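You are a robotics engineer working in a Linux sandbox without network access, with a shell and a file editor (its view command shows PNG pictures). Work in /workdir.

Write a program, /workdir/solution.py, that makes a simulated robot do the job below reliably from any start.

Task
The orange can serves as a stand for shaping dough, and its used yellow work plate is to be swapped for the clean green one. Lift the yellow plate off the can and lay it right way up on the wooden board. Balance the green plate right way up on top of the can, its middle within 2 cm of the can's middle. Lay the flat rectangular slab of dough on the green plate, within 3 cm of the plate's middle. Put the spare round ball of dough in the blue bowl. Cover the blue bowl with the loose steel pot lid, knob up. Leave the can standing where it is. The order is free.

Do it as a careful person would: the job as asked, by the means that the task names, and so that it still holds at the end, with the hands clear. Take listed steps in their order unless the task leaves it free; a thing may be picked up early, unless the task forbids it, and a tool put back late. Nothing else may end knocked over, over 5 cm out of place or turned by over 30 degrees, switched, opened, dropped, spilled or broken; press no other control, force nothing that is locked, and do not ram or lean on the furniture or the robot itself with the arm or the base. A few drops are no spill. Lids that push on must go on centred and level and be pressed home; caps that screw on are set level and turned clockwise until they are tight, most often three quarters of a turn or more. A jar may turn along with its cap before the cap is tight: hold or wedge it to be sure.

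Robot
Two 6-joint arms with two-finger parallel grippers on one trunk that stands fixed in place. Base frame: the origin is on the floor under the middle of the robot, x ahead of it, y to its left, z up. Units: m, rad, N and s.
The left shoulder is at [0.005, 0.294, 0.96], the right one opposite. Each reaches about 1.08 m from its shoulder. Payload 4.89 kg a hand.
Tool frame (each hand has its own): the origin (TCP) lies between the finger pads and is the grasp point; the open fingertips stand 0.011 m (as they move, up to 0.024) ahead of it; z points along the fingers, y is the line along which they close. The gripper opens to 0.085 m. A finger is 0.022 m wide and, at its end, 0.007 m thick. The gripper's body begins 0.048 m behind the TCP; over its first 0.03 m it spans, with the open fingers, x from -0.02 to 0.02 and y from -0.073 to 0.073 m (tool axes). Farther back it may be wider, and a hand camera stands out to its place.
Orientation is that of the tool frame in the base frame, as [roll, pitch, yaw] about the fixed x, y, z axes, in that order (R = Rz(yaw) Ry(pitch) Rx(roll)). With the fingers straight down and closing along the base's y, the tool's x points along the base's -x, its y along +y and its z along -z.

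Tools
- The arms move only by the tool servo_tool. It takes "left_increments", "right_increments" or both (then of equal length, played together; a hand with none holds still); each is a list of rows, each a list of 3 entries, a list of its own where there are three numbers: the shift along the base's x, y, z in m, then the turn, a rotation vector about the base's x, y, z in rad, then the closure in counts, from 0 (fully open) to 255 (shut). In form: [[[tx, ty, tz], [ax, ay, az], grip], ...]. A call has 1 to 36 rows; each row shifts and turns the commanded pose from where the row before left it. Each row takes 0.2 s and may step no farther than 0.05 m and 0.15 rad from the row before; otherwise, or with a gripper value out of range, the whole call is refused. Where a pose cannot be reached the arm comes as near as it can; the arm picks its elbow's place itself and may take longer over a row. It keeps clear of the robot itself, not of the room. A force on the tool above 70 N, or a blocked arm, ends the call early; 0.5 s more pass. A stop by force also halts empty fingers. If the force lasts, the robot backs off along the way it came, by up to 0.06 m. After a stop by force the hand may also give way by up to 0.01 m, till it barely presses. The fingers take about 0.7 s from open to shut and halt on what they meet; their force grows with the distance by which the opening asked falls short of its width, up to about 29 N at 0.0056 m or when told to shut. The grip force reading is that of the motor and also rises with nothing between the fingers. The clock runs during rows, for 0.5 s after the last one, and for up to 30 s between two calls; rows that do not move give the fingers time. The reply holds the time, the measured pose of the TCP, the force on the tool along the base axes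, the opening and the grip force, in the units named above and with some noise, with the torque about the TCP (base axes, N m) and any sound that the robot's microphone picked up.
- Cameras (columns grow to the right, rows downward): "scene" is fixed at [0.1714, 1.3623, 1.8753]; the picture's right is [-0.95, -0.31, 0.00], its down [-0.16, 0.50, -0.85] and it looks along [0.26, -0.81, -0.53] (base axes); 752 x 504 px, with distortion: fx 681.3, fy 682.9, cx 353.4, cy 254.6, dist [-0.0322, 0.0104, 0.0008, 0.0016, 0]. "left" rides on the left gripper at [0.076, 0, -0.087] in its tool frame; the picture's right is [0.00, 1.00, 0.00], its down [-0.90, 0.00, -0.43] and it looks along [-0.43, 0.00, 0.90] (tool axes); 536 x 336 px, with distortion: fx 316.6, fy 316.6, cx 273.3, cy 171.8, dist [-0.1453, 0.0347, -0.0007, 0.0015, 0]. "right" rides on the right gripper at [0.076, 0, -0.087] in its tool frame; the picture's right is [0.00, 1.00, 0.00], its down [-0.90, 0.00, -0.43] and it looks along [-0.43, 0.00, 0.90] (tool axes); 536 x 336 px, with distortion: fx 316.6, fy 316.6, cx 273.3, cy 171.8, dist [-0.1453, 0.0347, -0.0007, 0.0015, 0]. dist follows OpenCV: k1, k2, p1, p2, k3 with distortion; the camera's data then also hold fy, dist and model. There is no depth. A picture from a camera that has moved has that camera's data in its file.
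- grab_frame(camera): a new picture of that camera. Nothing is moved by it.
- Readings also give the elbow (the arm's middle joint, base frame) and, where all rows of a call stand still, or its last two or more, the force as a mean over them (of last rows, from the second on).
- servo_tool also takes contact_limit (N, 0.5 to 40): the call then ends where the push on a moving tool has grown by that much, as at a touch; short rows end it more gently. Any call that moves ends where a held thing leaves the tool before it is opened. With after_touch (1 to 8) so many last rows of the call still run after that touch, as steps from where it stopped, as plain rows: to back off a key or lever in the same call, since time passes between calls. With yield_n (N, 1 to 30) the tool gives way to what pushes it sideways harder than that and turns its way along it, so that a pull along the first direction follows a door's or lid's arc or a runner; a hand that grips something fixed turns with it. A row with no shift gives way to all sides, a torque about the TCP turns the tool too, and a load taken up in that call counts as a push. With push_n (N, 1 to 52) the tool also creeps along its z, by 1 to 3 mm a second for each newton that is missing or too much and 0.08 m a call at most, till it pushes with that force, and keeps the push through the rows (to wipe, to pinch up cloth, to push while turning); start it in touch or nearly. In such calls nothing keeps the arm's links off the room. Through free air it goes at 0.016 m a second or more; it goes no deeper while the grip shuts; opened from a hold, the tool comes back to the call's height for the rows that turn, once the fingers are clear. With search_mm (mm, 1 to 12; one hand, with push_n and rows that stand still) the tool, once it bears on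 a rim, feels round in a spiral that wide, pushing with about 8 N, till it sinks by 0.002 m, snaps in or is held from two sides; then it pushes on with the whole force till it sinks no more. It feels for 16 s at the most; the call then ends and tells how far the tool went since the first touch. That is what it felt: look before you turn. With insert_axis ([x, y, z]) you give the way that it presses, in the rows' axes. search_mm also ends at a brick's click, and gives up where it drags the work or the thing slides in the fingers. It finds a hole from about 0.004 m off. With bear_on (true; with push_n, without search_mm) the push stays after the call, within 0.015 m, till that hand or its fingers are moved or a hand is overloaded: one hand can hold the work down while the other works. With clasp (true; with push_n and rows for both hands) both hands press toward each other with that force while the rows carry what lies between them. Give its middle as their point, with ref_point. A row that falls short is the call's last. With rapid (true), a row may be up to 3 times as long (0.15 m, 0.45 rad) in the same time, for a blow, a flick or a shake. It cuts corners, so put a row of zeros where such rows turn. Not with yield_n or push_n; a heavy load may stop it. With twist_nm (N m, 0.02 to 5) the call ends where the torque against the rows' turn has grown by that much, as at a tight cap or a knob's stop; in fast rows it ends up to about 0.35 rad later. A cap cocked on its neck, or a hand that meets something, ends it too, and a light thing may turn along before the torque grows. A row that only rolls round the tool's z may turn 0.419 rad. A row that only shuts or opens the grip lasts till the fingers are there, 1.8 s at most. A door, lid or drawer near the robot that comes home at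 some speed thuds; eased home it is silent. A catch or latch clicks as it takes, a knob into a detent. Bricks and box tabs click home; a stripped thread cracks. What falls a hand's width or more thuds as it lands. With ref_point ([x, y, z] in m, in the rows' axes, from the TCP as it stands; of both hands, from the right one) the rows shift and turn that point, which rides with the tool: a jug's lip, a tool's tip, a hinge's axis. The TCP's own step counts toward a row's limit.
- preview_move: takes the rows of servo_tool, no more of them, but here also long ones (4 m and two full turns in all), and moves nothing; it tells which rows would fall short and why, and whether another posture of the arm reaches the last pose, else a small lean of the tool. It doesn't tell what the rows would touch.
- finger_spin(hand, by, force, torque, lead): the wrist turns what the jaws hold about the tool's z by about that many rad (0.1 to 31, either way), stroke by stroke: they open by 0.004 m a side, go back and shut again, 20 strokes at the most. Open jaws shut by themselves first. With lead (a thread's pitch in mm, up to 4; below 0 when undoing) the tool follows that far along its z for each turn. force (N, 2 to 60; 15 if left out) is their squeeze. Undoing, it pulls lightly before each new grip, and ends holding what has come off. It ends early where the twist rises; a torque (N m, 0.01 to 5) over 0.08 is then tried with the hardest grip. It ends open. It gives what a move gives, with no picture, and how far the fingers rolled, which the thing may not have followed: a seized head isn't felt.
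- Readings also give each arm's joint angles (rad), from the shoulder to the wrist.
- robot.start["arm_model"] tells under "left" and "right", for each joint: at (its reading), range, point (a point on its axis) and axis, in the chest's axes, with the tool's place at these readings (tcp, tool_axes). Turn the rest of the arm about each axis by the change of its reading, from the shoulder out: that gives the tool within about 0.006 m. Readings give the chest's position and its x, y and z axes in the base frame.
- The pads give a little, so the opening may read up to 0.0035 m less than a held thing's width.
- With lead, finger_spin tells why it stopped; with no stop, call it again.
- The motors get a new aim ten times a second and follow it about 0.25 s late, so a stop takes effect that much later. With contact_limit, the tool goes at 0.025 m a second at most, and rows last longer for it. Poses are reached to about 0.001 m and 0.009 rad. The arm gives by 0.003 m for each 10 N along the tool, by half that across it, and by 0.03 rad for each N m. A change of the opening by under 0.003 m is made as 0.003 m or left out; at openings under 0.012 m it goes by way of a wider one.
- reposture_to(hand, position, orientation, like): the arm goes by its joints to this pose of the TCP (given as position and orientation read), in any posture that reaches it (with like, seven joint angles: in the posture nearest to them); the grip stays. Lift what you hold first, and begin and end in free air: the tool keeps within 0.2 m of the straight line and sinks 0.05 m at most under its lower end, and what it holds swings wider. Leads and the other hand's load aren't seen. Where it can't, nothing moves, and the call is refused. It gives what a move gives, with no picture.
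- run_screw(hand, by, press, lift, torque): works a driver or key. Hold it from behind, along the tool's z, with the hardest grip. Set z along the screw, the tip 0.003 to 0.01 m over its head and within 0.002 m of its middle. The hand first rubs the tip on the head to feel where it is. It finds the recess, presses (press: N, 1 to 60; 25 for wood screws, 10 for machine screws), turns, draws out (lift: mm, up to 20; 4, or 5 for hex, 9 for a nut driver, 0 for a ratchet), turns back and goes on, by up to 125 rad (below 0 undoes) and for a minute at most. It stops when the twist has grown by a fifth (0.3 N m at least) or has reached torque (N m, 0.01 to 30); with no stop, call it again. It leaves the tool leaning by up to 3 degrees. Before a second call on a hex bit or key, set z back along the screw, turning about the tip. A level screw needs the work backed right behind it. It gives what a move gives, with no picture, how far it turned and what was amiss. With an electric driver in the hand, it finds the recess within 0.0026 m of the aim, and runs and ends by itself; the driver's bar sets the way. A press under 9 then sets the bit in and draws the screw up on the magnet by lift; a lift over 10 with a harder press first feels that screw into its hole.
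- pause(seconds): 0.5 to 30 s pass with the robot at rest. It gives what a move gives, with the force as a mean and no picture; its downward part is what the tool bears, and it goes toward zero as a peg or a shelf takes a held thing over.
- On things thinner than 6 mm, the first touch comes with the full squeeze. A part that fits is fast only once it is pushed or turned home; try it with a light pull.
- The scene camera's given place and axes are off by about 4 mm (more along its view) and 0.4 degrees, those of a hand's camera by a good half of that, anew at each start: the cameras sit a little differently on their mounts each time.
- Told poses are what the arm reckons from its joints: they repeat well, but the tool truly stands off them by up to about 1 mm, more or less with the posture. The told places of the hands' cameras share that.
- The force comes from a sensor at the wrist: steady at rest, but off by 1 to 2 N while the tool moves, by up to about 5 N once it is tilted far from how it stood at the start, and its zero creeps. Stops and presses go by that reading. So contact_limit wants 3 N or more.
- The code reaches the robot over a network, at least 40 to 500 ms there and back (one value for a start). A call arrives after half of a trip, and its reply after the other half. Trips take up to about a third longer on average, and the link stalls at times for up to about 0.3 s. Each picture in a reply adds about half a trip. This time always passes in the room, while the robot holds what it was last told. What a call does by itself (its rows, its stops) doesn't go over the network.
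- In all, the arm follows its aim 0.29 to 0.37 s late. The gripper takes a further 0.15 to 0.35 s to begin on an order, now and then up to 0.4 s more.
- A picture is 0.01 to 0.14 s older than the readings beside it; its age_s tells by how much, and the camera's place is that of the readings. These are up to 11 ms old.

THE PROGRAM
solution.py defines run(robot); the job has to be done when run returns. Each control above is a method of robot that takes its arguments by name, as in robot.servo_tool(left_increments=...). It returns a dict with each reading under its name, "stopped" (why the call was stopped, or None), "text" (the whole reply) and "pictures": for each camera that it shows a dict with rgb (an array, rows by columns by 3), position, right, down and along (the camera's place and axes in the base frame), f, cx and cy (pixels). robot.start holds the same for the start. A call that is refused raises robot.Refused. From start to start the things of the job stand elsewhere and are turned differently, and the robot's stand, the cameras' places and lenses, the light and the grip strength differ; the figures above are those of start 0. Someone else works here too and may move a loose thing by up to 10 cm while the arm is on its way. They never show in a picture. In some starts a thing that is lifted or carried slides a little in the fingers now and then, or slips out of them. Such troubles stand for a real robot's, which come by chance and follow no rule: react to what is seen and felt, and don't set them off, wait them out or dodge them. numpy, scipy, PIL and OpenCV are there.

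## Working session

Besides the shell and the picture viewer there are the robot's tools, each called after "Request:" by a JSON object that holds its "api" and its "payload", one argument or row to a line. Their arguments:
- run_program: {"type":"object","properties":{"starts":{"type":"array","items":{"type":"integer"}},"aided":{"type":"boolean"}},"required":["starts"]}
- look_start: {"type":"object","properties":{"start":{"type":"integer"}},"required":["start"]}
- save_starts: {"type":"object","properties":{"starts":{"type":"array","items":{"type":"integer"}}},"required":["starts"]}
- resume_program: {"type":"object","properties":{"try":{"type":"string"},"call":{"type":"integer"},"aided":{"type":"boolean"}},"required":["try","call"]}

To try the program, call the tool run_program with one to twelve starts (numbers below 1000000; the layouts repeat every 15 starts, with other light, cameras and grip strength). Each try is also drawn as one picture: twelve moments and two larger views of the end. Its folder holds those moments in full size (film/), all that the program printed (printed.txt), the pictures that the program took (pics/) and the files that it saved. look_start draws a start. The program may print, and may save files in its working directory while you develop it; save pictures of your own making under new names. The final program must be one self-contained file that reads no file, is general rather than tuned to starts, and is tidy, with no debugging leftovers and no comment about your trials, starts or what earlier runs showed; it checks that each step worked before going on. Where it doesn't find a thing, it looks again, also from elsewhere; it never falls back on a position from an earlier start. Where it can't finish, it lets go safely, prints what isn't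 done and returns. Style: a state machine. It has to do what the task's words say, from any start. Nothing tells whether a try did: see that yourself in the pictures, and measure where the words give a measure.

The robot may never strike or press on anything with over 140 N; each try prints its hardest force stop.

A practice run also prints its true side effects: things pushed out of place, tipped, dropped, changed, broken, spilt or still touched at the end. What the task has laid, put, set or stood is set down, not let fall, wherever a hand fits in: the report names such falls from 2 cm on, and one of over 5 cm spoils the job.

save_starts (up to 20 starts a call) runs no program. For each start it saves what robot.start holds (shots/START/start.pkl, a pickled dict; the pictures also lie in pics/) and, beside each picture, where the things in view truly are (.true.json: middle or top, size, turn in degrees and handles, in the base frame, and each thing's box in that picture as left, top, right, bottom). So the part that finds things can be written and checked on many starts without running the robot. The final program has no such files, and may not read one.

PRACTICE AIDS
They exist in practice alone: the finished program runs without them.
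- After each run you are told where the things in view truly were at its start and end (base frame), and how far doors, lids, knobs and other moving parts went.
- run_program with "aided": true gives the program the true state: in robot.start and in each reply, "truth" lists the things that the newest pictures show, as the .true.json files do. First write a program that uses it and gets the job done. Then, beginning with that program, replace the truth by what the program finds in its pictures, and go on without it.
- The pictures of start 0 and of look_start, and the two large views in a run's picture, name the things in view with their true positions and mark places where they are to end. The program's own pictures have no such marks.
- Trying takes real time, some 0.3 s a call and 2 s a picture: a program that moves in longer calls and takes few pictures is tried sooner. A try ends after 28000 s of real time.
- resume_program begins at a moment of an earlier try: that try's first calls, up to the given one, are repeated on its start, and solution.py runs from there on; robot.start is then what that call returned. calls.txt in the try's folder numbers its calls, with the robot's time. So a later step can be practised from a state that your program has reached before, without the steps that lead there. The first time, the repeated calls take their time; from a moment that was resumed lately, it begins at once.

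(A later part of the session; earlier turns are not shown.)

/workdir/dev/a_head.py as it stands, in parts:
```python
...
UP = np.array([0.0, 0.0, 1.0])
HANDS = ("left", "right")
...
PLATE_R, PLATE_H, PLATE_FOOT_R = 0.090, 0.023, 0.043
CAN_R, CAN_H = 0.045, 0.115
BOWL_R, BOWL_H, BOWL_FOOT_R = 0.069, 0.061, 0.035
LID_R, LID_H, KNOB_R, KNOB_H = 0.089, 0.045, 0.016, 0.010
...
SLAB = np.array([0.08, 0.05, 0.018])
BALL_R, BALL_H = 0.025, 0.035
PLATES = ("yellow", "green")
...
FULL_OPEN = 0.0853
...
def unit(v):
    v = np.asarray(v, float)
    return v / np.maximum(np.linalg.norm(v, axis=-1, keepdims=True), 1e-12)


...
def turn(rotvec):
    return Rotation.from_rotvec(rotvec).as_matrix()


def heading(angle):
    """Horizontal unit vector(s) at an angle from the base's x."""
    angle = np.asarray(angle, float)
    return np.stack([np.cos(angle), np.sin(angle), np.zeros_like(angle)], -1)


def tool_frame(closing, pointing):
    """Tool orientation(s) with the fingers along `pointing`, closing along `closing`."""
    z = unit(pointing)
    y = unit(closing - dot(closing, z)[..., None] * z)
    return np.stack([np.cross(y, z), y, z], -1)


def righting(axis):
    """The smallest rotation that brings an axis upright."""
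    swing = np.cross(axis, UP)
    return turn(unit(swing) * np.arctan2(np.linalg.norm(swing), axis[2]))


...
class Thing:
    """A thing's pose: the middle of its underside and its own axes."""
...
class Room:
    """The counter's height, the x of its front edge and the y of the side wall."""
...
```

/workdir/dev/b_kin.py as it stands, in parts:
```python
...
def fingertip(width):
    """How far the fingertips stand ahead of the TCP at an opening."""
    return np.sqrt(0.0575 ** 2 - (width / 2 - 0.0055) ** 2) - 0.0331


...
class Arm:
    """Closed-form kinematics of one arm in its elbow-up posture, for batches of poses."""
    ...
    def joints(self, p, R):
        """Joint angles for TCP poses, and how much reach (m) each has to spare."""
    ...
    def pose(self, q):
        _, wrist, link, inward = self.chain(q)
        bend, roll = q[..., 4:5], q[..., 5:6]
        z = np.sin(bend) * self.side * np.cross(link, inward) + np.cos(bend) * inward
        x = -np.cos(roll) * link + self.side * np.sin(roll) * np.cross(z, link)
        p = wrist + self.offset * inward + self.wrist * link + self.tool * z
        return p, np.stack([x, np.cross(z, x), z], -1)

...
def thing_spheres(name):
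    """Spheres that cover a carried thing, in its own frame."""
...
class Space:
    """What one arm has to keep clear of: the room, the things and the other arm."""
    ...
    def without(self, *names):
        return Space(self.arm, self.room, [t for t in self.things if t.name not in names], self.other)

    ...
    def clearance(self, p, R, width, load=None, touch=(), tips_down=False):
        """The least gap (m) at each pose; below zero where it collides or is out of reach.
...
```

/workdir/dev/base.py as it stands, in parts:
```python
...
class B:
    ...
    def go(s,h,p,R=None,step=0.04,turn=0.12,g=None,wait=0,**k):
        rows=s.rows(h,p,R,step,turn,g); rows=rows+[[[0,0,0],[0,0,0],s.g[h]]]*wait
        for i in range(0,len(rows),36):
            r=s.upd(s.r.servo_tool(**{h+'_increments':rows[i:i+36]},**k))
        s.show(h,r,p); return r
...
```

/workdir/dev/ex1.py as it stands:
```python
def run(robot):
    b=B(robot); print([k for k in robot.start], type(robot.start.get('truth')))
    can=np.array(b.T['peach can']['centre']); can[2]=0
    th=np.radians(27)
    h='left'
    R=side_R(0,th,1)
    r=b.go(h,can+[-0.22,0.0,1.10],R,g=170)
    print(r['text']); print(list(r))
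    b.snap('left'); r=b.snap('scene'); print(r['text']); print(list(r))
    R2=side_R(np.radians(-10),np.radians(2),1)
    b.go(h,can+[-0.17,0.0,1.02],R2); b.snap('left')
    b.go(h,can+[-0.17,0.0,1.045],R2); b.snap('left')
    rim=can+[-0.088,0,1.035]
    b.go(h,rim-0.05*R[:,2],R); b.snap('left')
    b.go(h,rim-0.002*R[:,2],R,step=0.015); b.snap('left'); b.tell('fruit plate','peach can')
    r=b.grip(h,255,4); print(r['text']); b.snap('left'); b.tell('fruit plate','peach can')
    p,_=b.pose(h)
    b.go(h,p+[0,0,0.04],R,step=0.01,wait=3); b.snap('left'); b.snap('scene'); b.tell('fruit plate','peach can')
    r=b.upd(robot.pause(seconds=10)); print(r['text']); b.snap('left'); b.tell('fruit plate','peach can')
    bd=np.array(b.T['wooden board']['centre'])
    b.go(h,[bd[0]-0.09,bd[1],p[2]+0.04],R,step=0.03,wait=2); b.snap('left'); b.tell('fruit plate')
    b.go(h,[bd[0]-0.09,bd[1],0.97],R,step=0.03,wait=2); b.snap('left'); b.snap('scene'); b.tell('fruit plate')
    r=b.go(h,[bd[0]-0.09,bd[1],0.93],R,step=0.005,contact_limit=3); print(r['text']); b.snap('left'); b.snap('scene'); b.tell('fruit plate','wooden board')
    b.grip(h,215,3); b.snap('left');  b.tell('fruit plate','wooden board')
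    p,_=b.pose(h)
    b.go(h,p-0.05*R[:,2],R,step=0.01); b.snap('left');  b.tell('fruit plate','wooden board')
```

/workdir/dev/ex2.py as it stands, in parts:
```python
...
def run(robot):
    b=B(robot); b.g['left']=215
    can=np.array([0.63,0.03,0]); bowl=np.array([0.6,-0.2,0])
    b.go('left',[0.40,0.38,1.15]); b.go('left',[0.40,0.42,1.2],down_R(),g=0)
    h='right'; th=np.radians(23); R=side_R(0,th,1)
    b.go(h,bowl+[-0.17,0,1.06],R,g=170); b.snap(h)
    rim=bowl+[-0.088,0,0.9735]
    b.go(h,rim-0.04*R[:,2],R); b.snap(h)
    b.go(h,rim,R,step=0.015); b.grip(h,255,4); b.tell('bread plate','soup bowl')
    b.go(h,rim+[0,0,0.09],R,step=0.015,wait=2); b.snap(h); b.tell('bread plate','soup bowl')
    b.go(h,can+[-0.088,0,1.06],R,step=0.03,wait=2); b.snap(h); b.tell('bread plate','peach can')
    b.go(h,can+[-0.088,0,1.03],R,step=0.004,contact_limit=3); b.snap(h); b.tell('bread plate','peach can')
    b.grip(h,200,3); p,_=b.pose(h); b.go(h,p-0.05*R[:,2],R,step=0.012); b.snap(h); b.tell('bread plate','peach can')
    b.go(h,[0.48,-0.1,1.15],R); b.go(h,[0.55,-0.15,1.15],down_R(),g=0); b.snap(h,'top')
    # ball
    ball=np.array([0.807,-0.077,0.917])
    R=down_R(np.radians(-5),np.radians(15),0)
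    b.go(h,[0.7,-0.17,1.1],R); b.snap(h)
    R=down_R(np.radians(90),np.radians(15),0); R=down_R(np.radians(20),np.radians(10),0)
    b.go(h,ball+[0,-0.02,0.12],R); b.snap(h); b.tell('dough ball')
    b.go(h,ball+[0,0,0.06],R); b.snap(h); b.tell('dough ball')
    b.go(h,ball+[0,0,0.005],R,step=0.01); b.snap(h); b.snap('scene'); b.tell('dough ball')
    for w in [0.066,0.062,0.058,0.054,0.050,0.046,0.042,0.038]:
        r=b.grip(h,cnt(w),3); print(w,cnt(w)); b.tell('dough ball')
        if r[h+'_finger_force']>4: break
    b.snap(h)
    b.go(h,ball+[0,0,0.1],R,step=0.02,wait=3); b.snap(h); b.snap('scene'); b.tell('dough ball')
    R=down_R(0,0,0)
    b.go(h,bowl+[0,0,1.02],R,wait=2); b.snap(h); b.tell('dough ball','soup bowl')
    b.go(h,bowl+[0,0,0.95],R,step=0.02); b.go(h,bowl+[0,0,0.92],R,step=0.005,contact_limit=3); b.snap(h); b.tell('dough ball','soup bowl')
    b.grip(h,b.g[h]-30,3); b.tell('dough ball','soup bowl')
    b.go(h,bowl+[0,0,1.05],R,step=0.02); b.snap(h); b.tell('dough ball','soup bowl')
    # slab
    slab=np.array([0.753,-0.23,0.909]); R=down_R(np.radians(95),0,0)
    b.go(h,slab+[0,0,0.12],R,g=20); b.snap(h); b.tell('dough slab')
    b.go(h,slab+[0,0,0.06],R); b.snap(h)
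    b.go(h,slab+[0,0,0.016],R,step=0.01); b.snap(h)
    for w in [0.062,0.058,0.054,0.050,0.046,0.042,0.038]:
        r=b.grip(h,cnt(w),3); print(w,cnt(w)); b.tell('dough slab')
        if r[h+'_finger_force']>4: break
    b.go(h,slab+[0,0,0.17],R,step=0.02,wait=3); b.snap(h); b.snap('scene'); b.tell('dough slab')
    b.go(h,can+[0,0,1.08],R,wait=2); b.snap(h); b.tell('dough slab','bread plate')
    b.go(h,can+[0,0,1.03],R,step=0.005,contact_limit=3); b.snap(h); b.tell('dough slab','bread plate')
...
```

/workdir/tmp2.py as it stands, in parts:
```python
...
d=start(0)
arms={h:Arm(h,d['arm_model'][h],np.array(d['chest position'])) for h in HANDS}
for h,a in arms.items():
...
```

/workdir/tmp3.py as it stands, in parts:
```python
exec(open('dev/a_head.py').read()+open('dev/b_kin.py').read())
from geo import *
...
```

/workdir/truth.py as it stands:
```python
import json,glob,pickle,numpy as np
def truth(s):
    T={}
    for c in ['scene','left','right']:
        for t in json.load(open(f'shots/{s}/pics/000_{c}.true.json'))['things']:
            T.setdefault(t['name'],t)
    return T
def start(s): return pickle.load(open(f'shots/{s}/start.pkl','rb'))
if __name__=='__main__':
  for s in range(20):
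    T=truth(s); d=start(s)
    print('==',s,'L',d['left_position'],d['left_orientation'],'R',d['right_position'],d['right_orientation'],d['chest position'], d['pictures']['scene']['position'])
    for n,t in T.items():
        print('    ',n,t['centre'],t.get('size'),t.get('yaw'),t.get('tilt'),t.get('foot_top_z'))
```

View /workdir/view/o.png

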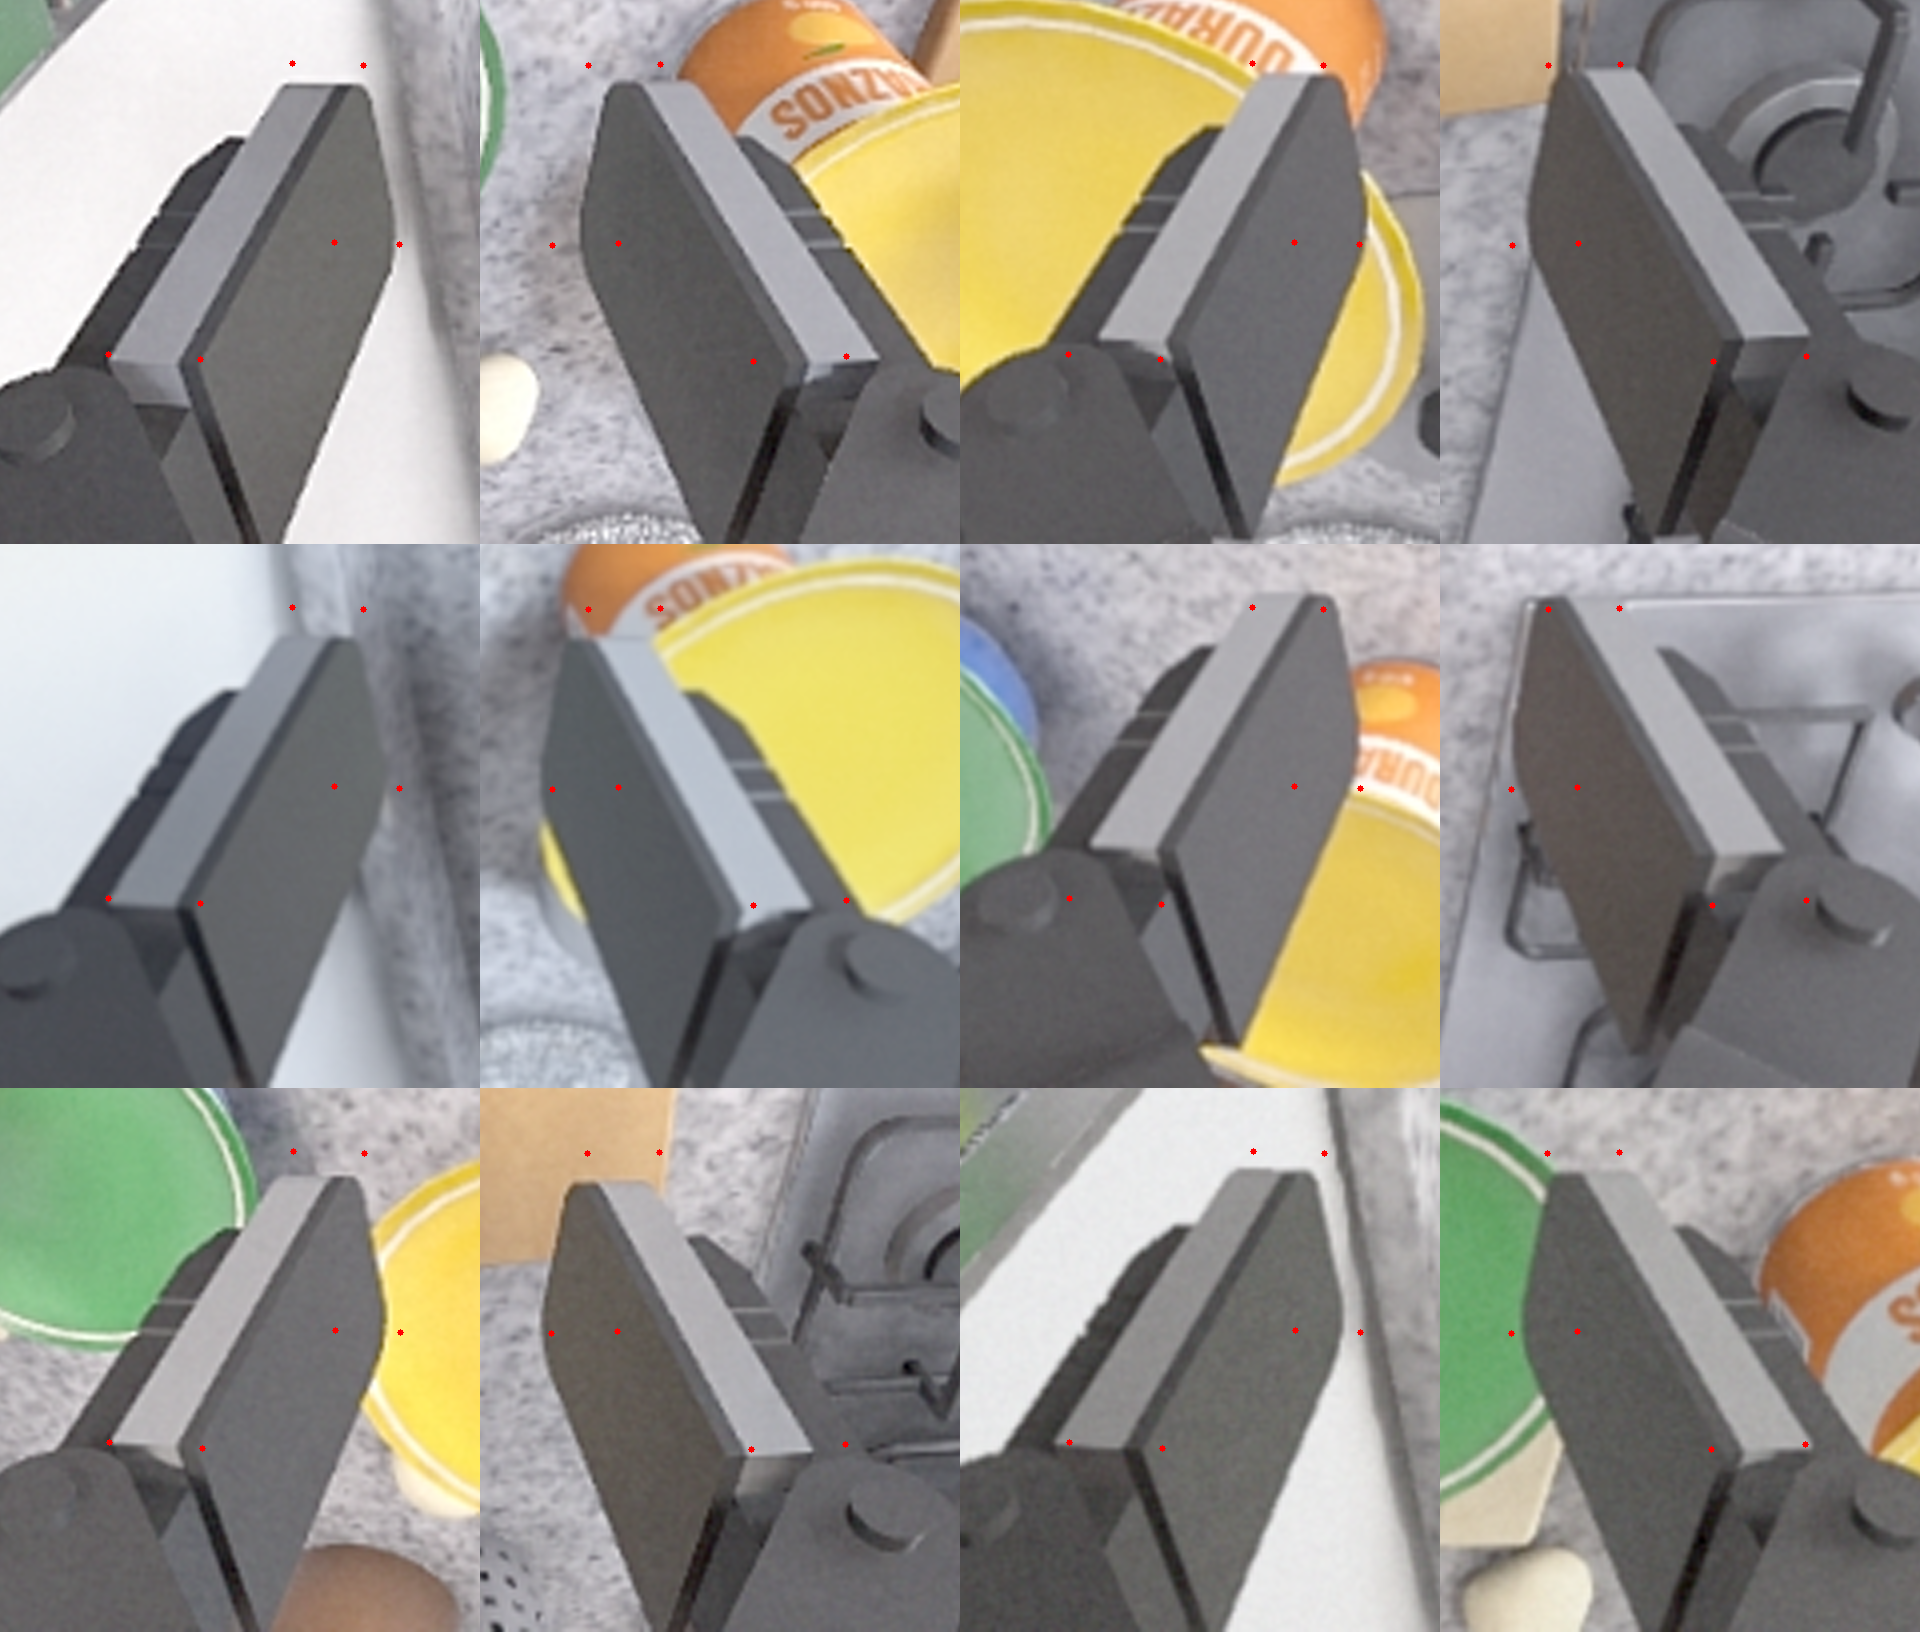

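```bash
cd /workdir; cat > dev/c_plan.py <<'E'

# ---------------------------------------------------------------- grasps, placements, routes

RIM_SLOPE = np.radians(22.5)    # the tool's pitch at which a pinched plate hangs level
RIM_MID = PLATE_H - 0.0012      # height of the middle of the rim's edge
STANDOFF = 0.05                 # length of the guarded approach
GOOD_GAP = 0.012                # more clearance than this earns nothing
LEAST_GAP = 0.0015


@dataclass
class Poses:
    """A batch of candidate tool poses with their cost (in metres of clearance)."""
    p: np.ndarray
    R: np.ndarray
    cost: np.ndarray
    style: np.ndarray   # candidates of one style hold the thing in the same way
    width: np.ndarray   # opening with which the fingers come or go

    def __getitem__(self, index):
        return Poses(*(field[index] for field in (self.p, self.R, self.cost, self.style, self.width)))


def grid(*axes):
    """All combinations of the axes, and an index that ignores the first of them."""
    mesh = [m.ravel() for m in np.meshgrid(*axes, indexing="ij")]
    return *mesh, np.arange(len(mesh[0])) % (len(mesh[0]) // len(axes[0]))


def rim_grasps(plate):
    """Pinches of a plate's rim, along its slope or, near the counter, more steeply."""
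    around, steeper, flip, depth, style = grid(np.radians(np.arange(0, 360, 5)), np.radians([0, 5, 10, 15]),
                                               [1, -1], [0.024, 0.021, 0.018])
    inward, normal = heading(around) @ plate.R.T, plate.R[:, 2]
    pitch = (RIM_SLOPE + steeper)[:, None]
    pointing = np.cos(pitch) * inward - np.sin(pitch) * normal
    above = np.sin(pitch) * inward + np.cos(pitch) * normal
    width = np.where(steeper > 0.1, 0.018, 0.026)
    p = (plate.at(RIM_MID) - PLATE_R * inward + (depth - fingertip(0.005))[:, None] * pointing
         + np.where(steeper > 0.1, 0.0045, 0.0005)[:, None] * above)
    cost = 0.04 * steeper + 1.0 * (0.024 - depth)
    return Poses(p, tool_frame(flip[:, None] * above, pointing), cost, style, width)


def leaning_frames(normal, closing, lean, roll):
    """Tool frames that point down the normal, leant about the closing line and rolled along it."""
    lean, roll = lean[:, None], roll[:, None]
    pointing = -np.cos(lean) * normal + np.sin(lean) * np.cross(closing, normal)
    return tool_frame(closing, np.cos(roll) * pointing + np.sin(roll) * closing)


LEANS = np.radians(np.arange(-60, 61, 7.5))


def slab_grasps(slab):
    """Pinches across the slab's width or, where there is no room for that, its length."""
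    half_turn, lengthwise, lean, roll, shift, spare, style = grid(
        [0, np.pi], [0, 1], LEANS, np.radians([-8, -4, 0, 4, 8]), [-1, -0.5, 0, 0.5, 1], [0.011, 0.02])
    closing = heading(half_turn + np.pi / 2 * (1 - lengthwise)) @ slab.R.T
    normal = slab.R[:, 2]
    R = leaning_frames(normal, closing, lean, roll)
    size = np.where(lengthwise, SLAB[0], SLAB[1])
    width = np.minimum(size + spare, FULL_OPEN)
    shift = shift * np.where(lengthwise, 0.008, 0.022)
    height = 0.003 + 0.011 * np.abs(np.sin(lean)) + (size / 2 + 0.008) * np.abs(np.sin(roll))
    contact = slab.p + shift[:, None] * np.cross(closing, normal) + (height + 0.005 * np.cos(lean))[:, None] * normal
    p = contact - (fingertip(size) - 0.005)[:, None] * R[..., 2]
    cost = (0.012 * lengthwise + 0.004 * lean ** 2 + 0.04 * np.abs(roll) + 0.2 * np.abs(shift)
            + 0.15 * (0.02 - spare))
    return Poses(p, R, cost, style, width)[(lengthwise == 0) | ((roll == 0) & (spare > 0.015))]


def ball_grasps(ball):
    around, lean, roll, style = grid(np.radians(np.arange(0, 360, 10)), LEANS, np.radians([-8, 0, 8]))
    R = leaning_frames(UP, heading(around), lean, roll)
    depth = 0.011 - 0.02 * np.abs(np.sin(roll))
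    p = ball.at(BALL_H / 2) - (fingertip(2 * BALL_R) - depth)[:, None] * R[..., 2]
    return Poses(p, R, 0.004 * lean ** 2 + 0.04 * np.abs(roll), style, np.full(len(p), 0.072))


def knob_grasps(lid):
    around, lean, style = grid(np.radians(np.arange(0, 360, 10)), LEANS[2:-2])
    R = leaning_frames(lid.R[:, 2], heading(around) @ lid.R.T, lean, 0 * lean)
    p = lid.at(LID_H - KNOB_H / 2) - (fingertip(2 * KNOB_R) - 0.009) * R[..., 2]
    return Poses(p, R, 0.006 * lean ** 2, style, np.full(len(p), 0.055))


def grasps(thing):
    makers = {"slab": slab_grasps, "ball": ball_grasps, "lid": knob_grasps}
    return makers.get(thing.name, rim_grasps)(thing)


def relative(thing, p, R):
    """A thing's pose in the frame of a tool at (p, R)."""
    return Thing(thing.name, (thing.p - p) @ R, R.T @ thing.R)


def absolute(held, p, R):
    return Thing(held.name, p + R @ held.p, R @ held.R)


def expected_hold(thing, p, R):
    """The pose that a thing takes in the tool once the pads have squared it up."""
    held = relative(thing, p, R)
    normal = held.R[:, 2]
    if thing.name in PLATES:
        flip = np.sign(normal[1])
        square = np.array([0, flip * np.cos(RIM_SLOPE), -np.sin(RIM_SLOPE)])
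        pivot = held.at(RIM_MID) + PLATE_R * unit(normal[2] * normal - UP)
    else:
        square = unit(normal * [1, 0, 1])
        pivot = held.at(SLAB[2] / 2)
    swing = turn(np.cross(normal, square))
    return Thing(thing.name, pivot * [1, 0, 1] + swing @ (held.p - pivot), swing @ held.R)


def load_spheres(held):
    spheres = thing_spheres(held.name)
    spheres[:, :3] = held.p + spheres[:, :3] @ held.R.T
    return spheres


def held_width(held):
    if held.name == "slab":
        return float(SLAB[np.argmax(np.abs(held.R[1]))])
    return {"ball": 2 * BALL_R - 0.003, "lid": 2 * KNOB_R}.get(held.name, 0.005)


def placements(held, spots):
    """Tool poses that set the held thing on one of the spots, given as rows (x, y, z, cost)."""
    spots = np.asarray(spots, float)
    around = np.radians(np.arange(0, 360, 7.5))
    if held.name == "ball":
        around, spot, lean, roll, _ = grid(around[::2], range(len(spots)), LEANS[2:-2], np.radians([-24, -12, 0, 12, 24]))
        R = leaning_frames(UP, heading(around), lean, roll)
        p = spots[spot, :3] + (BALL_H / 2 + 0.01 * np.abs(np.sin(roll)))[:, None] * UP - R @ held.at(BALL_H / 2)
        cost, width = 0.002 * lean ** 2 + 0.01 * np.abs(roll), held_width(held) + 0.009
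    else:
        dips = np.radians([0, 3, 6, 10]) if held.name in PLATES else [0.0]
        around, spot, dip, _ = grid(around, range(len(spots)), dips)
        level = righting(held.R[:, 2])
        hinge = unit(np.cross(UP, level[:, 2]))
        R = turn(around[:, None] * UP) @ turn(dip[:, None] * hinge) @ level
        p = spots[spot, :3] + (PLATE_FOOT_R * np.sin(dip))[:, None] * UP - R @ held.p
        cost = 0.06 * dip
        width = min(held_width(held) + (0.008 if held.name in PLATES else 0.014), FULL_OPEN)
    return Poses(p, R, cost + spots[spot, 3], spot, np.full(len(p), width))


def merit(gap, cost):
    return np.where(gap > LEAST_GAP, np.minimum(gap, GOOD_GAP) + 0.02 * np.minimum(gap, 0.05) - cost, -np.inf)


def way_out(name, p, R):
    """Where the tool waits before it takes a thing, and where it goes after letting go."""
    back = -R[..., 2]
    return p + STANDOFF * (unit(back - 0.05 * UP) if name in PLATES else back)


def rate_grasps(space, thing, options):
    score = np.full(len(options.p), -np.inf)
    for width in np.unique(options.width):
        index = np.flatnonzero(options.width == width)
        p, R = options.p[index], options.R[index]
        gap = space.clearance(p, R, width, touch=(thing.name,), tips_down=thing.name not in PLATES)
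        for part in (0.5, 1.0):
            live = gap > LEAST_GAP
            waiting = p + part * (way_out(thing.name, p, R) - p)
            gap[live] = np.minimum(gap[live], space.clearance(waiting[live], R[live], width, touch=(thing.name,)))
        if thing.name in PLATES:
            live = gap > LEAST_GAP
            shut = space.clearance(p[live], R[live], 0.005, touch=(thing.name,))
            gap[live] = np.minimum(gap[live], shut + 0.003)
        score[index] = merit(gap, options.cost[index])
    return score


def rate_placements(space, held, options, support):
    p, R, width = options.p, options.R, float(options.width[0])
    space, load = space.without(held.name), load_spheres(held)
    gap = space.clearance(p, R, width, load, touch=(support,), tips_down=True)
    for at, carried in ((way_out(held.name, p, R), None), (p + 0.03 * UP, load)):
        live = gap > LEAST_GAP
        gap[live] = np.minimum(gap[live], space.clearance(at[live], R[live], width, carried, touch=(support,)))
    return merit(gap, options.cost)


def glide(a, b, long_way=False):
    """Poses on the straight line from a to b; `long_way` yaws round the other side."""
    swing = b[1] @ a[1].T
    yaw = np.arctan2(swing[1, 0] - swing[0, 1], swing[0, 0] + swing[1, 1])
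    rest = Rotation.from_matrix(turn(-yaw * UP) @ swing).as_rotvec()
    yaw -= long_way * np.sign(yaw) * 2 * np.pi
    steps = max(np.linalg.norm(b[0] - a[0]) / 0.006, (abs(yaw) + np.linalg.norm(rest)) / 0.03)
    t = np.linspace(0, 1, int(steps) + 2)[:, None]
    return a[0] + t * (b[0] - a[0]), turn(t * yaw * UP) @ turn(t * rest) @ a[1]


def sweep(arm, a, b):
    """Poses from a to b with every joint turning evenly."""
    qa, qb = arm.joints(*a)[0], arm.joints(*b)[0]
    steps = np.max(np.abs(qb - qa) / [0.008, 0.008, 0.012, 0.02, 0.02, 0.03])
    return arm.pose(np.linspace(qa, qb, int(steps) + 2))


class Router:
    """Finds a clear way for one arm between two tool poses."""

    def __init__(self, space, width, held=None, touch=()):
        self.space, self.width, self.touch = space, width, touch
        self.load = None if held is None else load_spheres(held)

    def gaps(self, p, R):
        return self.space.clearance(p, R, self.width, self.load, self.touch, tips_down=bool(self.touch))

    def crossings(self, a, b):
        if self.load is None:
            yield sweep(self.space.arm, a, b)
        yield glide(a, b)
        if self.load is not None:
            yield glide(a, b, long_way=True)

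    def is_clear(self, p, R, ends):
        """Whether a stretch is smooth in the joints and keeps its distance, less so near the ends."""
        q = self.space.arm.joints(p, R)[0]
        if len(q) > 1 and np.abs(np.diff(q, axis=0)).max() > 0.2:
            return False
        for every in (8, 2):
            need = np.minimum.reduce([np.full(len(p[::every]), 0.016)] + [
                gap - 0.001 + 0.2 * np.maximum(np.linalg.norm(p[::every] - at, axis=1) - 0.04, 0) for at, gap in ends])
            if np.any(self.gaps(p[::every], R[::every]) < need):
                return False
        return True

    def exits(self, pose, ends):
        """Clear straight ways out of a pose, as (length, pose at their end)."""
        p, R = pose
        home = unit((self.space.arm.base - p) * [1, 1, 0])
        sides = [home, np.array([-1.0, 0, 0]), np.array([0, 1.0, 0]), np.array([0, -1.0, 0]), -R[:, 2]]
        shifts = [0 * UP] + [h * UP for h in (0.03, 0.06, 0.09, 0.12, 0.16, 0.22)]
        shifts += [d * side + h * UP for side in sides for d, h in ((0.05, 0.02), (0.06, 0.1), (0.1, 0.05), (0.12, 0.16))]
        return [(np.linalg.norm(s) + 0.3 * np.hypot(s[0], s[1]), (p + s, R)) for s in shifts
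                if self.is_clear(*glide(pose, (p + s, R)), ends)]

    def find(self, a, b, tries=120):
        """Dense poses from a to b, or None."""
        ends = [(pose[0], float(self.gaps(pose[0][None], pose[1][None])[0])) for pose in (a, b)]
        for p, R in self.crossings(a, b):
            if self.is_clear(p, R, ends):
                return p, R
        pairs = sorted(product(self.exits(a, ends), self.exits(b, ends)),
                       key=lambda pair: pair[0][0] + pair[1][0] + np.linalg.norm(pair[0][1][0] - pair[1][1][0]))
        for (_, u), (_, v) in pairs[:tries // 2] + pairs[tries // 2::max(2 * len(pairs) // tries, 1)]:
            for middle in self.crossings(u, v):
                if self.is_clear(*middle, ends):
                    parts = glide(a, u), middle, glide(v, b)
                    return np.concatenate([s[0] for s in parts]), np.concatenate([s[1] for s in parts])
        return None

E
cat > tmp4.py <<'E'
import time,sys
exec(open('dev/a_head.py').read()+open('dev/b_kin.py').read()+open('dev/c_plan.py').read())
from truth import *
NAMES={'fruit plate':'yellow','bread plate':'green','peach can':'can','soup bowl':'bowl','pot lid':'lid','wooden board':'board','dough slab':'slab','dough ball':'ball'}
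def world(s):
    T=truth(s); W={}
    for k,n in NAMES.items():
        t=T[k]; W[n]=Thing(n,np.array([*t['centre'][:2],t['foot_top_z'][0] if n!='ball' else 0.9]),turn(np.radians(t['yaw'])*UP))
    return W,Room(0.9,W['can'].p[0]-0.182,W['can'].p[1]-0.428)
d=start(0)
arms={h:Arm(h,d['arm_model'][h],np.array(d['chest position'])) for h in HANDS}
def spots(W,n):
    if n=='yellow': b=W['board']; return 'board',[(*(b.at(0.016)+b.R[:,0]*k),0.2*abs(k)) for k in (-0.03,0,0.03)]
    if n=='green': return 'can',[(*W['can'].at(CAN_H),0)]
    if n=='slab': return 'green',[(*W['green'].at(0.006),0)]
    if n=='ball': return 'bowl',[(*(W['bowl'].at(0.008+h)+r*heading(a)),0.5*h) for h in (0,0.008) for r,a in [(0,0),(0.012,0),(0.012,-1.57),(0.012,-0.8)]]
    return 'bowl',[(*W['bowl'].at(BOWL_H-0.003),0)]
def best(W,room,n,h):
    sp=Space(arms[h],room,W.values(),[]); o=grasps(W[n]); sc=rate_grasps(sp,W[n],o)
    res=(-np.inf,);seen=set()
    for i in np.argsort(-sc):
        if sc[i]<=res[0] or len(seen)>25: break
        if o.style[i] in seen: continue
        seen.add(o.style[i])
        held=expected_hold(W[n],o.p[i],o.R[i]); sup,S=spots(W,n); pl=placements(held,S); ps=rate_placements(sp,held,pl,sup); j=ps.argmax()
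        v=min(sc[i],ps[j])
        if v>res[0]: res=(v,sc[i],ps[j],o[i],pl[j],held)
        if n=='ball': break
    if len(res)==1: return '%s: none (pick %.4f)'%(h[0],sc.max())
    ang=lambda R:'az%4.0f ln%3.0f'%(np.degrees(np.arctan2(R[1,2],R[0,2])),np.degrees(np.arccos(-R[2,2])))
    return '%s: pick %.4f %s w%.3f place %.4f %s s%d'%(h[0],res[1],ang(res[3].R),res[3].width,res[2],ang(res[4].R),res[4].style)
if __name__=='__main__':
  for s in range(15):
    W,room=world(s); t=time.time(); print('== layout',s)
    def rep(n,tag=''): print('  %-10s'%(n+tag),' | '.join('%-68s'%best(W,room,n,h) for h in HANDS))
    rep('yellow'); W['yellow']=replace(W['yellow'],p=W['board'].at(0.016))
    rep('slab','(g/b)')
    rep('green'); W['green']=replace(W['green'],p=W['can'].at(CAN_H))
    rep('slab'); W['slab']=replace(W['slab'],p=W['green'].at(0.006))
    rep('ball'); W['ball']=replace(W['ball'],p=W['bowl'].at(0.008))
    rep('lid'); print(time.time()-t)
E
python3 tmp4.py
```

```text
== layout 0
  yellow     l: pick 0.0114 az  10 ln 68 w0.026 place 0.0093 az   8 ln 68 s1      | r: pick 0.0114 az -10 ln 68 w0.026 place 0.0122 az  -8 ln 68 s1     
  slab(g/b)  l: pick -0.0083 az -92 ln 38 w0.061 place 0.0124 az   8 ln 38 s0     | r: pick -0.0045 az -85 ln 60 w0.070 place 0.0029 az -38 ln 60 s0    
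  green      l: pick 0.0020 az  35 ln 68 w0.026 place 0.0130 az -53 ln 68 s0      | r: pick 0.0020 az -15 ln 68 w0.026 place 0.0130 az  -0 ln 68 s0     
  slab       l: pick 0.0079 az -70 ln 16 w0.061 place 0.0061 az  -0 ln 15 s0      | r: pick 0.0103 az -85 ln 30 w0.070 place 0.0061 az -83 ln 30 s0     
  ball       l: pick 0.0112 az  30 ln 30 w0.072 place 0.0056 az   0 ln  0 s4      | r: pick 0.0056 az  16 ln 31 w0.072 place 0.0022 az -30 ln 15 s4     
  lid        l: pick 0.0011 az -50 ln 45 w0.055 place 0.0128 az  -0 ln 45 s0      | r: none (pick -inf)                                                 
9.014726877212524
== layout 1
  yellow     l: pick 0.0114 az  10 ln 68 w0.026 place 0.0104 az  -0 ln 68 s1      | r: pick 0.0114 az -10 ln 68 w0.026 place 0.0104 az  -0 ln 68 s1     
  slab(g/b)  l: pick 0.0029 az-166 ln  8 w0.070 place 0.0123 az-128 ln  8 s0      | r: pick 0.0037 az 166 ln  8 w0.061 place 0.0089 az -30 ln  8 s0     
  green      l: pick 0.0020 az -15 ln 68 w0.026 place 0.0130 az -53 ln 68 s0      | r: pick 0.0020 az  35 ln 68 w0.026 place 0.0130 az  -8 ln 68 s0     
  slab       l: none (pick -inf)                                                  | r: none (pick -inf)                                                 
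  ball       l: pick 0.0112 az  30 ln 30 w0.072 place 0.0056 az   0 ln  0 s4      | r: pick 0.0056 az  16 ln 31 w0.072 place 0.0022 az -30 ln 15 s4     
  lid        l: pick 0.0011 az -50 ln 45 w0.055 place 0.0128 az  -0 ln 45 s0      | r: none (pick -inf)                                                 
7.292859315872192
== layout 2
  yellow     l: pick 0.0093 az -30 ln 68 w0.026 place 0.0091 az  60 ln 65 s1      | r: pick 0.0063 az  15 ln 68 w0.026 place 0.0060 az  52 ln 62 s1     
  slab(g/b)  l: pick 0.0016 az  25 ln 15 w0.070 place 0.0124 az -68 ln 15 s0      | r: pick 0.0072 az 177 ln  8 w0.070 place 0.0071 az -30 ln  8 s0     
  green      l: pick 0.0020 az -45 ln 68 w0.026 place 0.0130 az -53 ln 68 s0      | r: pick 0.0020 az -45 ln 68 w0.026 place 0.0130 az -15 ln 68 s0     
  slab       l: none (pick -inf)                                                  | r: none (pick -inf)                                                 
  ball       l: none (pick -inf)                                                  | r: pick 0.0081 az  20 ln 30 w0.072 place 0.0027 az -30 ln  8 s4     
  lid        l: pick 0.0011 az -50 ln 45 w0.055 place 0.0128 az   7 ln 45 s0      | r: none (pick -inf)                                                 
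7.064100742340088
== layout 3
  yellow     l: pick 0.0093 az  10 ln 68 w0.026 place 0.0091 az  60 ln 65 s1      | r: pick 0.0063 az -15 ln 68 w0.026 place 0.0060 az  52 ln 62 s1     
  slab(g/b)  l: pick -0.0033 az  82 ln  8 w0.085 place 0.0123 az -68 ln  8 s0     | r: pick -0.0033 az  82 ln  8 w0.085 place 0.0060 az -30 ln  8 s0    
  green      l: pick 0.0020 az -15 ln 68 w0.026 place 0.0130 az -53 ln 68 s0      | r: pick 0.0020 az  35 ln 68 w0.026 place 0.0130 az  -8 ln 68 s0     
  slab       l: none (pick -inf)                                                  | r: none (pick -inf)                                                 
  ball       l: pick 0.0062 az  20 ln 30 w0.072 place 0.0048 az  -0 ln  8 s5      | r: pick 0.0074 az  20 ln 30 w0.072 place 0.0025 az -45 ln 12 s3     
  lid        l: pick 0.0011 az -50 ln 45 w0.055 place 0.0128 az   7 ln 45 s0      | r: none (pick -inf)                                                 
8.434195041656494
== layout 4
  yellow     l: pick 0.0093 az -35 ln 68 w0.026 place 0.0091 az  67 ln 65 s1      | r: pick 0.0093 az  30 ln 68 w0.026 place 0.0091 az  67 ln 65 s1     
  slab(g/b)  l: pick -0.0043 az -30 ln 17 w0.070 place 0.0124 az -60 ln 15 s0     | r: pick 0.0085 az -29 ln  8 w0.070 place 0.0123 az -37 ln  8 s0     
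  green      l: pick 0.0020 az -25 ln 68 w0.026 place 0.0130 az -60 ln 68 s0      | r: pick 0.0020 az -25 ln 68 w0.026 place 0.0130 az -15 ln 68 s0     
  slab       l: pick 0.0031 az  -1 ln 23 w0.070 place 0.0061 az-135 ln 23 s0      | r: pick 0.0095 az -29 ln  8 w0.070 place 0.0061 az   0 ln  8 s0     
  ball       l: none (pick -inf)                                                  | r: pick 0.0089 az  20 ln 30 w0.072 place 0.0040 az -45 ln  8 s7     
  lid        l: pick 0.0011 az -50 ln 45 w0.055 place 0.0128 az  -0 ln 45 s0      | r: pick 0.0011 az -50 ln 45 w0.055 place 0.0128 az -45 ln 45 s0     
7.063665866851807
== layout 5
  yellow     l: pick 0.0093 az -35 ln 68 w0.026 place 0.0091 az  60 ln 65 s1      | r: pick 0.0063 az -15 ln 68 w0.026 place 0.0060 az  52 ln 62 s1     
  slab(g/b)  l: pick 0.0106 az -99 ln 38 w0.070 place 0.0124 az-112 ln 38 s0      | r: pick 0.0106 az -99 ln 38 w0.070 place 0.0124 az-113 ln 38 s0     
  green      l: pick 0.0020 az -25 ln 68 w0.026 place 0.0130 az -60 ln 68 s0      | r: pick 0.0020 az -25 ln 68 w0.026 place 0.0130 az  -8 ln 68 s0     
  slab       l: pick 0.0081 az -99 ln 15 w0.070 place 0.0061 az  22 ln 15 s0      | r: pick 0.0100 az -99 ln  8 w0.070 place 0.0061 az  30 ln  7 s0     
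  ball       l: pick 0.0089 az  20 ln 30 w0.072 place 0.0047 az -45 ln  8 s7      | r: pick 0.0089 az  20 ln 30 w0.072 place 0.0040 az -45 ln  8 s7     
  lid        l: pick 0.0011 az -50 ln 45 w0.055 place 0.0128 az  -0 ln 45 s0      | r: pick 0.0011 az -50 ln 45 w0.055 place 0.0128 az -45 ln 45 s0     
8.545076131820679
== layout 6
  yellow     l: pick 0.0093 az -55 ln 68 w0.026 place 0.0091 az  60 ln 65 s1      | r: pick 0.0063 az -15 ln 68 w0.026 place 0.0060 az  -0 ln 62 s1     
  slab(g/b)  l: pick 0.0040 az  -5 ln 60 w0.070 place 0.0055 az -15 ln 60 s0      | r: pick 0.0040 az  -5 ln 60 w0.070 place 0.0055 az -38 ln 60 s0     
  green      l: pick 0.0020 az -45 ln 68 w0.026 place 0.0130 az -53 ln 68 s0      | r: pick 0.0020 az -45 ln 68 w0.026 place 0.0130 az  -8 ln 68 s0     
  slab       l: pick 0.0048 az  -5 ln 60 w0.070 place 0.0055 az  15 ln 60 s0      | r: pick 0.0048 az  -5 ln 60 w0.070 place 0.0055 az -15 ln 60 s0     
  ball       l: pick -0.0022 az  -0 ln 24 w0.072 place 0.0068 az  -0 ln  8 s5     | r: pick 0.0056 az  16 ln 31 w0.072 place 0.0022 az -30 ln 15 s7     
  lid        l: pick 0.0011 az -50 ln 45 w0.055 place 0.0128 az  22 ln 45 s0      | r: none (pick -inf)                                                 
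7.961093425750732
== layout 7
  yellow     l: pick 0.0093 az -30 ln 68 w0.026 place 0.0091 az  60 ln 65 s1      | r: pick 0.0063 az  15 ln 68 w0.026 place 0.0060 az  52 ln 62 s1     
  slab(g/b)  l: pick 0.0061 az -72 ln 24 w0.070 place 0.0124 az -90 ln 23 s0      | r: pick 0.0107 az -92 ln 15 w0.070 place 0.0124 az -30 ln 15 s0     
  green      l: pick 0.0020 az -45 ln 68 w0.026 place 0.0130 az -53 ln 68 s0      | r: pick 0.0020 az -45 ln 68 w0.026 place 0.0130 az -15 ln 68 s0     
  slab       l: none (pick -inf)                                                  | r: pick 0.0122 az -92 ln  7 w0.070 place 0.0061 az 105 ln  7 s0     
  ball       l: none (pick -inf)                                                  | r: pick 0.0081 az  20 ln 30 w0.072 place 0.0027 az -30 ln  8 s4     
  lid        l: pick 0.0011 az -50 ln 45 w0.055 place 0.0128 az   7 ln 45 s0      | r: none (pick -inf)                                                 
8.14234447479248
== layout 8
  yellow     l: pick 0.0093 az -30 ln 68 w0.026 place 0.0091 az  60 ln 65 s1      | r: pick 0.0063 az  15 ln 68 w0.026 place 0.0060 az  52 ln 62 s1     
  slab(g/b)  l: none (pick -inf)                                                  | r: pick 0.0015 az -88 ln 30 w0.061 place 0.0124 az-128 ln 30 s0     
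  green      l: pick 0.0020 az -45 ln 68 w0.026 place 0.0130 az -53 ln 68 s0      | r: pick 0.0020 az -45 ln 68 w0.026 place 0.0130 az -15 ln 68 s0     
  slab       l: none (pick -inf)                                                  | r: pick 0.0085 az -80 ln 30 w0.070 place 0.0061 az  -0 ln 30 s0     
  ball       l: none (pick -inf)                                                  | r: pick 0.0081 az  20 ln 30 w0.072 place 0.0027 az -30 ln  8 s4     
  lid        l: pick 0.0011 az -50 ln 45 w0.055 place 0.0128 az   7 ln 45 s0      | r: none (pick -inf)                                                 
7.092957496643066
== layout 9
  yellow     l: pick 0.0093 az -35 ln 68 w0.026 place 0.0091 az  60 ln 65 s1      | r: pick 0.0063 az -15 ln 68 w0.026 place 0.0060 az  52 ln 62 s1     
  slab(g/b)  l: none (pick 0.0011)                                                | r: pick 0.0100 az 179 ln  8 w0.070 place 0.0124 az -45 ln  8 s0     
  green      l: pick 0.0020 az -25 ln 68 w0.026 place 0.0130 az -60 ln 68 s0      | r: pick 0.0020 az -25 ln 68 w0.026 place 0.0130 az -15 ln 68 s0     
  slab       l: none (pick -inf)                                                  | r: none (pick -inf)                                                 
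  ball       l: none (pick -inf)                                                  | r: pick 0.0089 az  20 ln 30 w0.072 place 0.0040 az -45 ln  8 s7     
  lid        l: pick 0.0011 az -50 ln 45 w0.055 place 0.0128 az  -0 ln 45 s0      | r: pick 0.0011 az -50 ln 45 w0.055 place 0.0128 az -45 ln 45 s0     
7.275785207748413
== layout 10
  yellow     l: pick 0.0093 az   0 ln 68 w0.026 place 0.0091 az  60 ln 65 s1      | r: pick 0.0093 az  35 ln 68 w0.026 place 0.0082 az  60 ln 65 s1     
  slab(g/b)  l: pick 0.0080 az   7 ln 16 w0.070 place 0.0124 az  30 ln 15 s0      | r: pick -0.0023 az-111 ln 11 w0.070 place 0.0056 az -30 ln  8 s0    
  green      l: pick 0.0020 az -25 ln 68 w0.026 place 0.0130 az -53 ln 68 s0      | r: pick 0.0020 az -25 ln 68 w0.026 place 0.0130 az  -8 ln 68 s0     
  slab       l: pick 0.0094 az   7 ln 16 w0.070 place 0.0061 az   0 ln 15 s0      | r: pick 0.0013 az-111 ln 11 w0.070 place 0.0061 az 180 ln  8 s0     
  ball       l: pick 0.0112 az  30 ln 30 w0.072 place 0.0056 az 180 ln  0 s4      | r: pick 0.0067 az  20 ln 30 w0.072 place 0.0024 az -45 ln 15 s7     
  lid        l: pick 0.0011 az -50 ln 45 w0.055 place 0.0128 az   7 ln 45 s0      | r: pick 0.0011 az -50 ln 45 w0.055 place 0.0128 az -53 ln 45 s0     
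9.217533111572266
== layout 11
  yellow     l: pick 0.0114 az  10 ln 68 w0.026 place 0.0093 az   8 ln 68 s1      | r: pick 0.0114 az -10 ln 68 w0.026 place 0.0122 az  -8 ln 68 s1     
  slab(g/b)  l: pick 0.0123 az -97 ln  8 w0.070 place 0.0124 az-113 ln  8 s0      | r: pick 0.0090 az -97 ln 15 w0.070 place 0.0075 az -30 ln 15 s0     
  green      l: pick 0.0020 az -15 ln 68 w0.026 place 0.0130 az -53 ln 68 s0      | r: pick 0.0020 az  35 ln 68 w0.026 place 0.0130 az  -8 ln 68 s0     
  slab       l: pick 0.0003 az  54 ln 17 w0.070 place 0.0061 az   0 ln 15 s0      | r: pick -0.0005 az 173 ln  8 w0.070 place 0.0061 az -90 ln  0 s0    
  ball       l: pick 0.0112 az  30 ln 30 w0.072 place 0.0056 az   0 ln  0 s4      | r: pick 0.0056 az  16 ln 31 w0.072 place 0.0022 az -30 ln 15 s4     
  lid        l: pick 0.0011 az -50 ln 45 w0.055 place 0.0128 az  -0 ln 45 s0      | r: none (pick -inf)                                                 
8.309519052505493
== layout 12
  yellow     l: pick 0.0093 az -55 ln 68 w0.026 place 0.0091 az -68 ln 64 s1      | r: pick 0.0063 az  25 ln 68 w0.026 place 0.0060 az   8 ln 62 s1     
  slab(g/b)  l: pick 0.0098 az-101 ln 15 w0.070 place 0.0124 az  75 ln 15 s0      | r: none (pick -inf)                                                 
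  green      l: pick 0.0020 az -40 ln 68 w0.026 place 0.0130 az -23 ln 68 s0      | r: pick 0.0020 az -55 ln 68 w0.026 place 0.0130 az  -0 ln 68 s0     
  slab       l: pick 0.0121 az-101 ln 15 w0.070 place 0.0061 az-158 ln 15 s0      | r: none (pick -inf)                                                 
  ball       l: pick 0.0112 az  30 ln 30 w0.072 place 0.0056 az   0 ln  0 s4      | r: pick 0.0024 az  10 ln 30 w0.072 place -0.0004 az -90 ln 23 s6    
  lid        l: pick 0.0011 az -50 ln 45 w0.055 place 0.0128 az   7 ln 45 s0      | r: none (pick -inf)                                                 
10.776087760925293
== layout 13
  yellow     l: pick 0.0093 az -60 ln 68 w0.026 place 0.0091 az  60 ln 65 s1      | r: pick 0.0093 az -15 ln 68 w0.026 place 0.0091 az  60 ln 65 s1     
  slab(g/b)  l: none (pick -inf)                                                  | r: none (pick -inf)                                                 
  green      l: pick 0.0020 az -15 ln 68 w0.026 place 0.0130 az -53 ln 68 s0      | r: pick 0.0020 az  35 ln 68 w0.026 place 0.0130 az  -8 ln 68 s0     
  slab       l: pick -0.0003 az -70 ln 22 w0.085 place 0.0061 az   0 ln 23 s0     | r: none (pick -inf)                                                 
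  ball       l: pick 0.0112 az  30 ln 30 w0.072 place 0.0056 az   0 ln  0 s4      | r: pick 0.0056 az  16 ln 31 w0.072 place 0.0022 az -30 ln 15 s4     
  lid        l: pick 0.0011 az -50 ln 45 w0.055 place 0.0128 az  -0 ln 45 s0      | r: none (pick -inf)                                                 
8.17611837387085
== layout 14
  yellow     l: pick 0.0114 az -25 ln 68 w0.026 place 0.0122 az  -0 ln 68 s1      | r: pick 0.0114 az -25 ln 68 w0.026 place 0.0122 az  -0 ln 68 s1     
  slab(g/b)  l: pick 0.0095 az -30 ln  8 w0.070 place 0.0124 az -67 ln  8 s0      | r: pick 0.0067 az -49 ln 11 w0.070 place 0.0065 az -30 ln  8 s0     
  green      l: pick 0.0020 az -15 ln 68 w0.026 place 0.0130 az -53 ln 68 s0      | r: pick 0.0020 az  35 ln 68 w0.026 place 0.0130 az  -8 ln 68 s0     
  slab       l: pick 0.0041 az  -2 ln 15 w0.070 place 0.0061 az-158 ln 15 s0      | r: pick 0.0069 az  -2 ln  7 w0.070 place 0.0061 az -75 ln  7 s0     
  ball       l: pick 0.0062 az  20 ln 30 w0.072 place 0.0048 az  -0 ln  8 s5      | r: pick 0.0074 az  20 ln 30 w0.072 place 0.0025 az -45 ln 12 s3     
  lid        l: pick 0.0011 az -50 ln 45 w0.055 place 0.0128 az   7 ln 45 s0      | r: none (pick -inf)                                                 
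7.502059459686279
```

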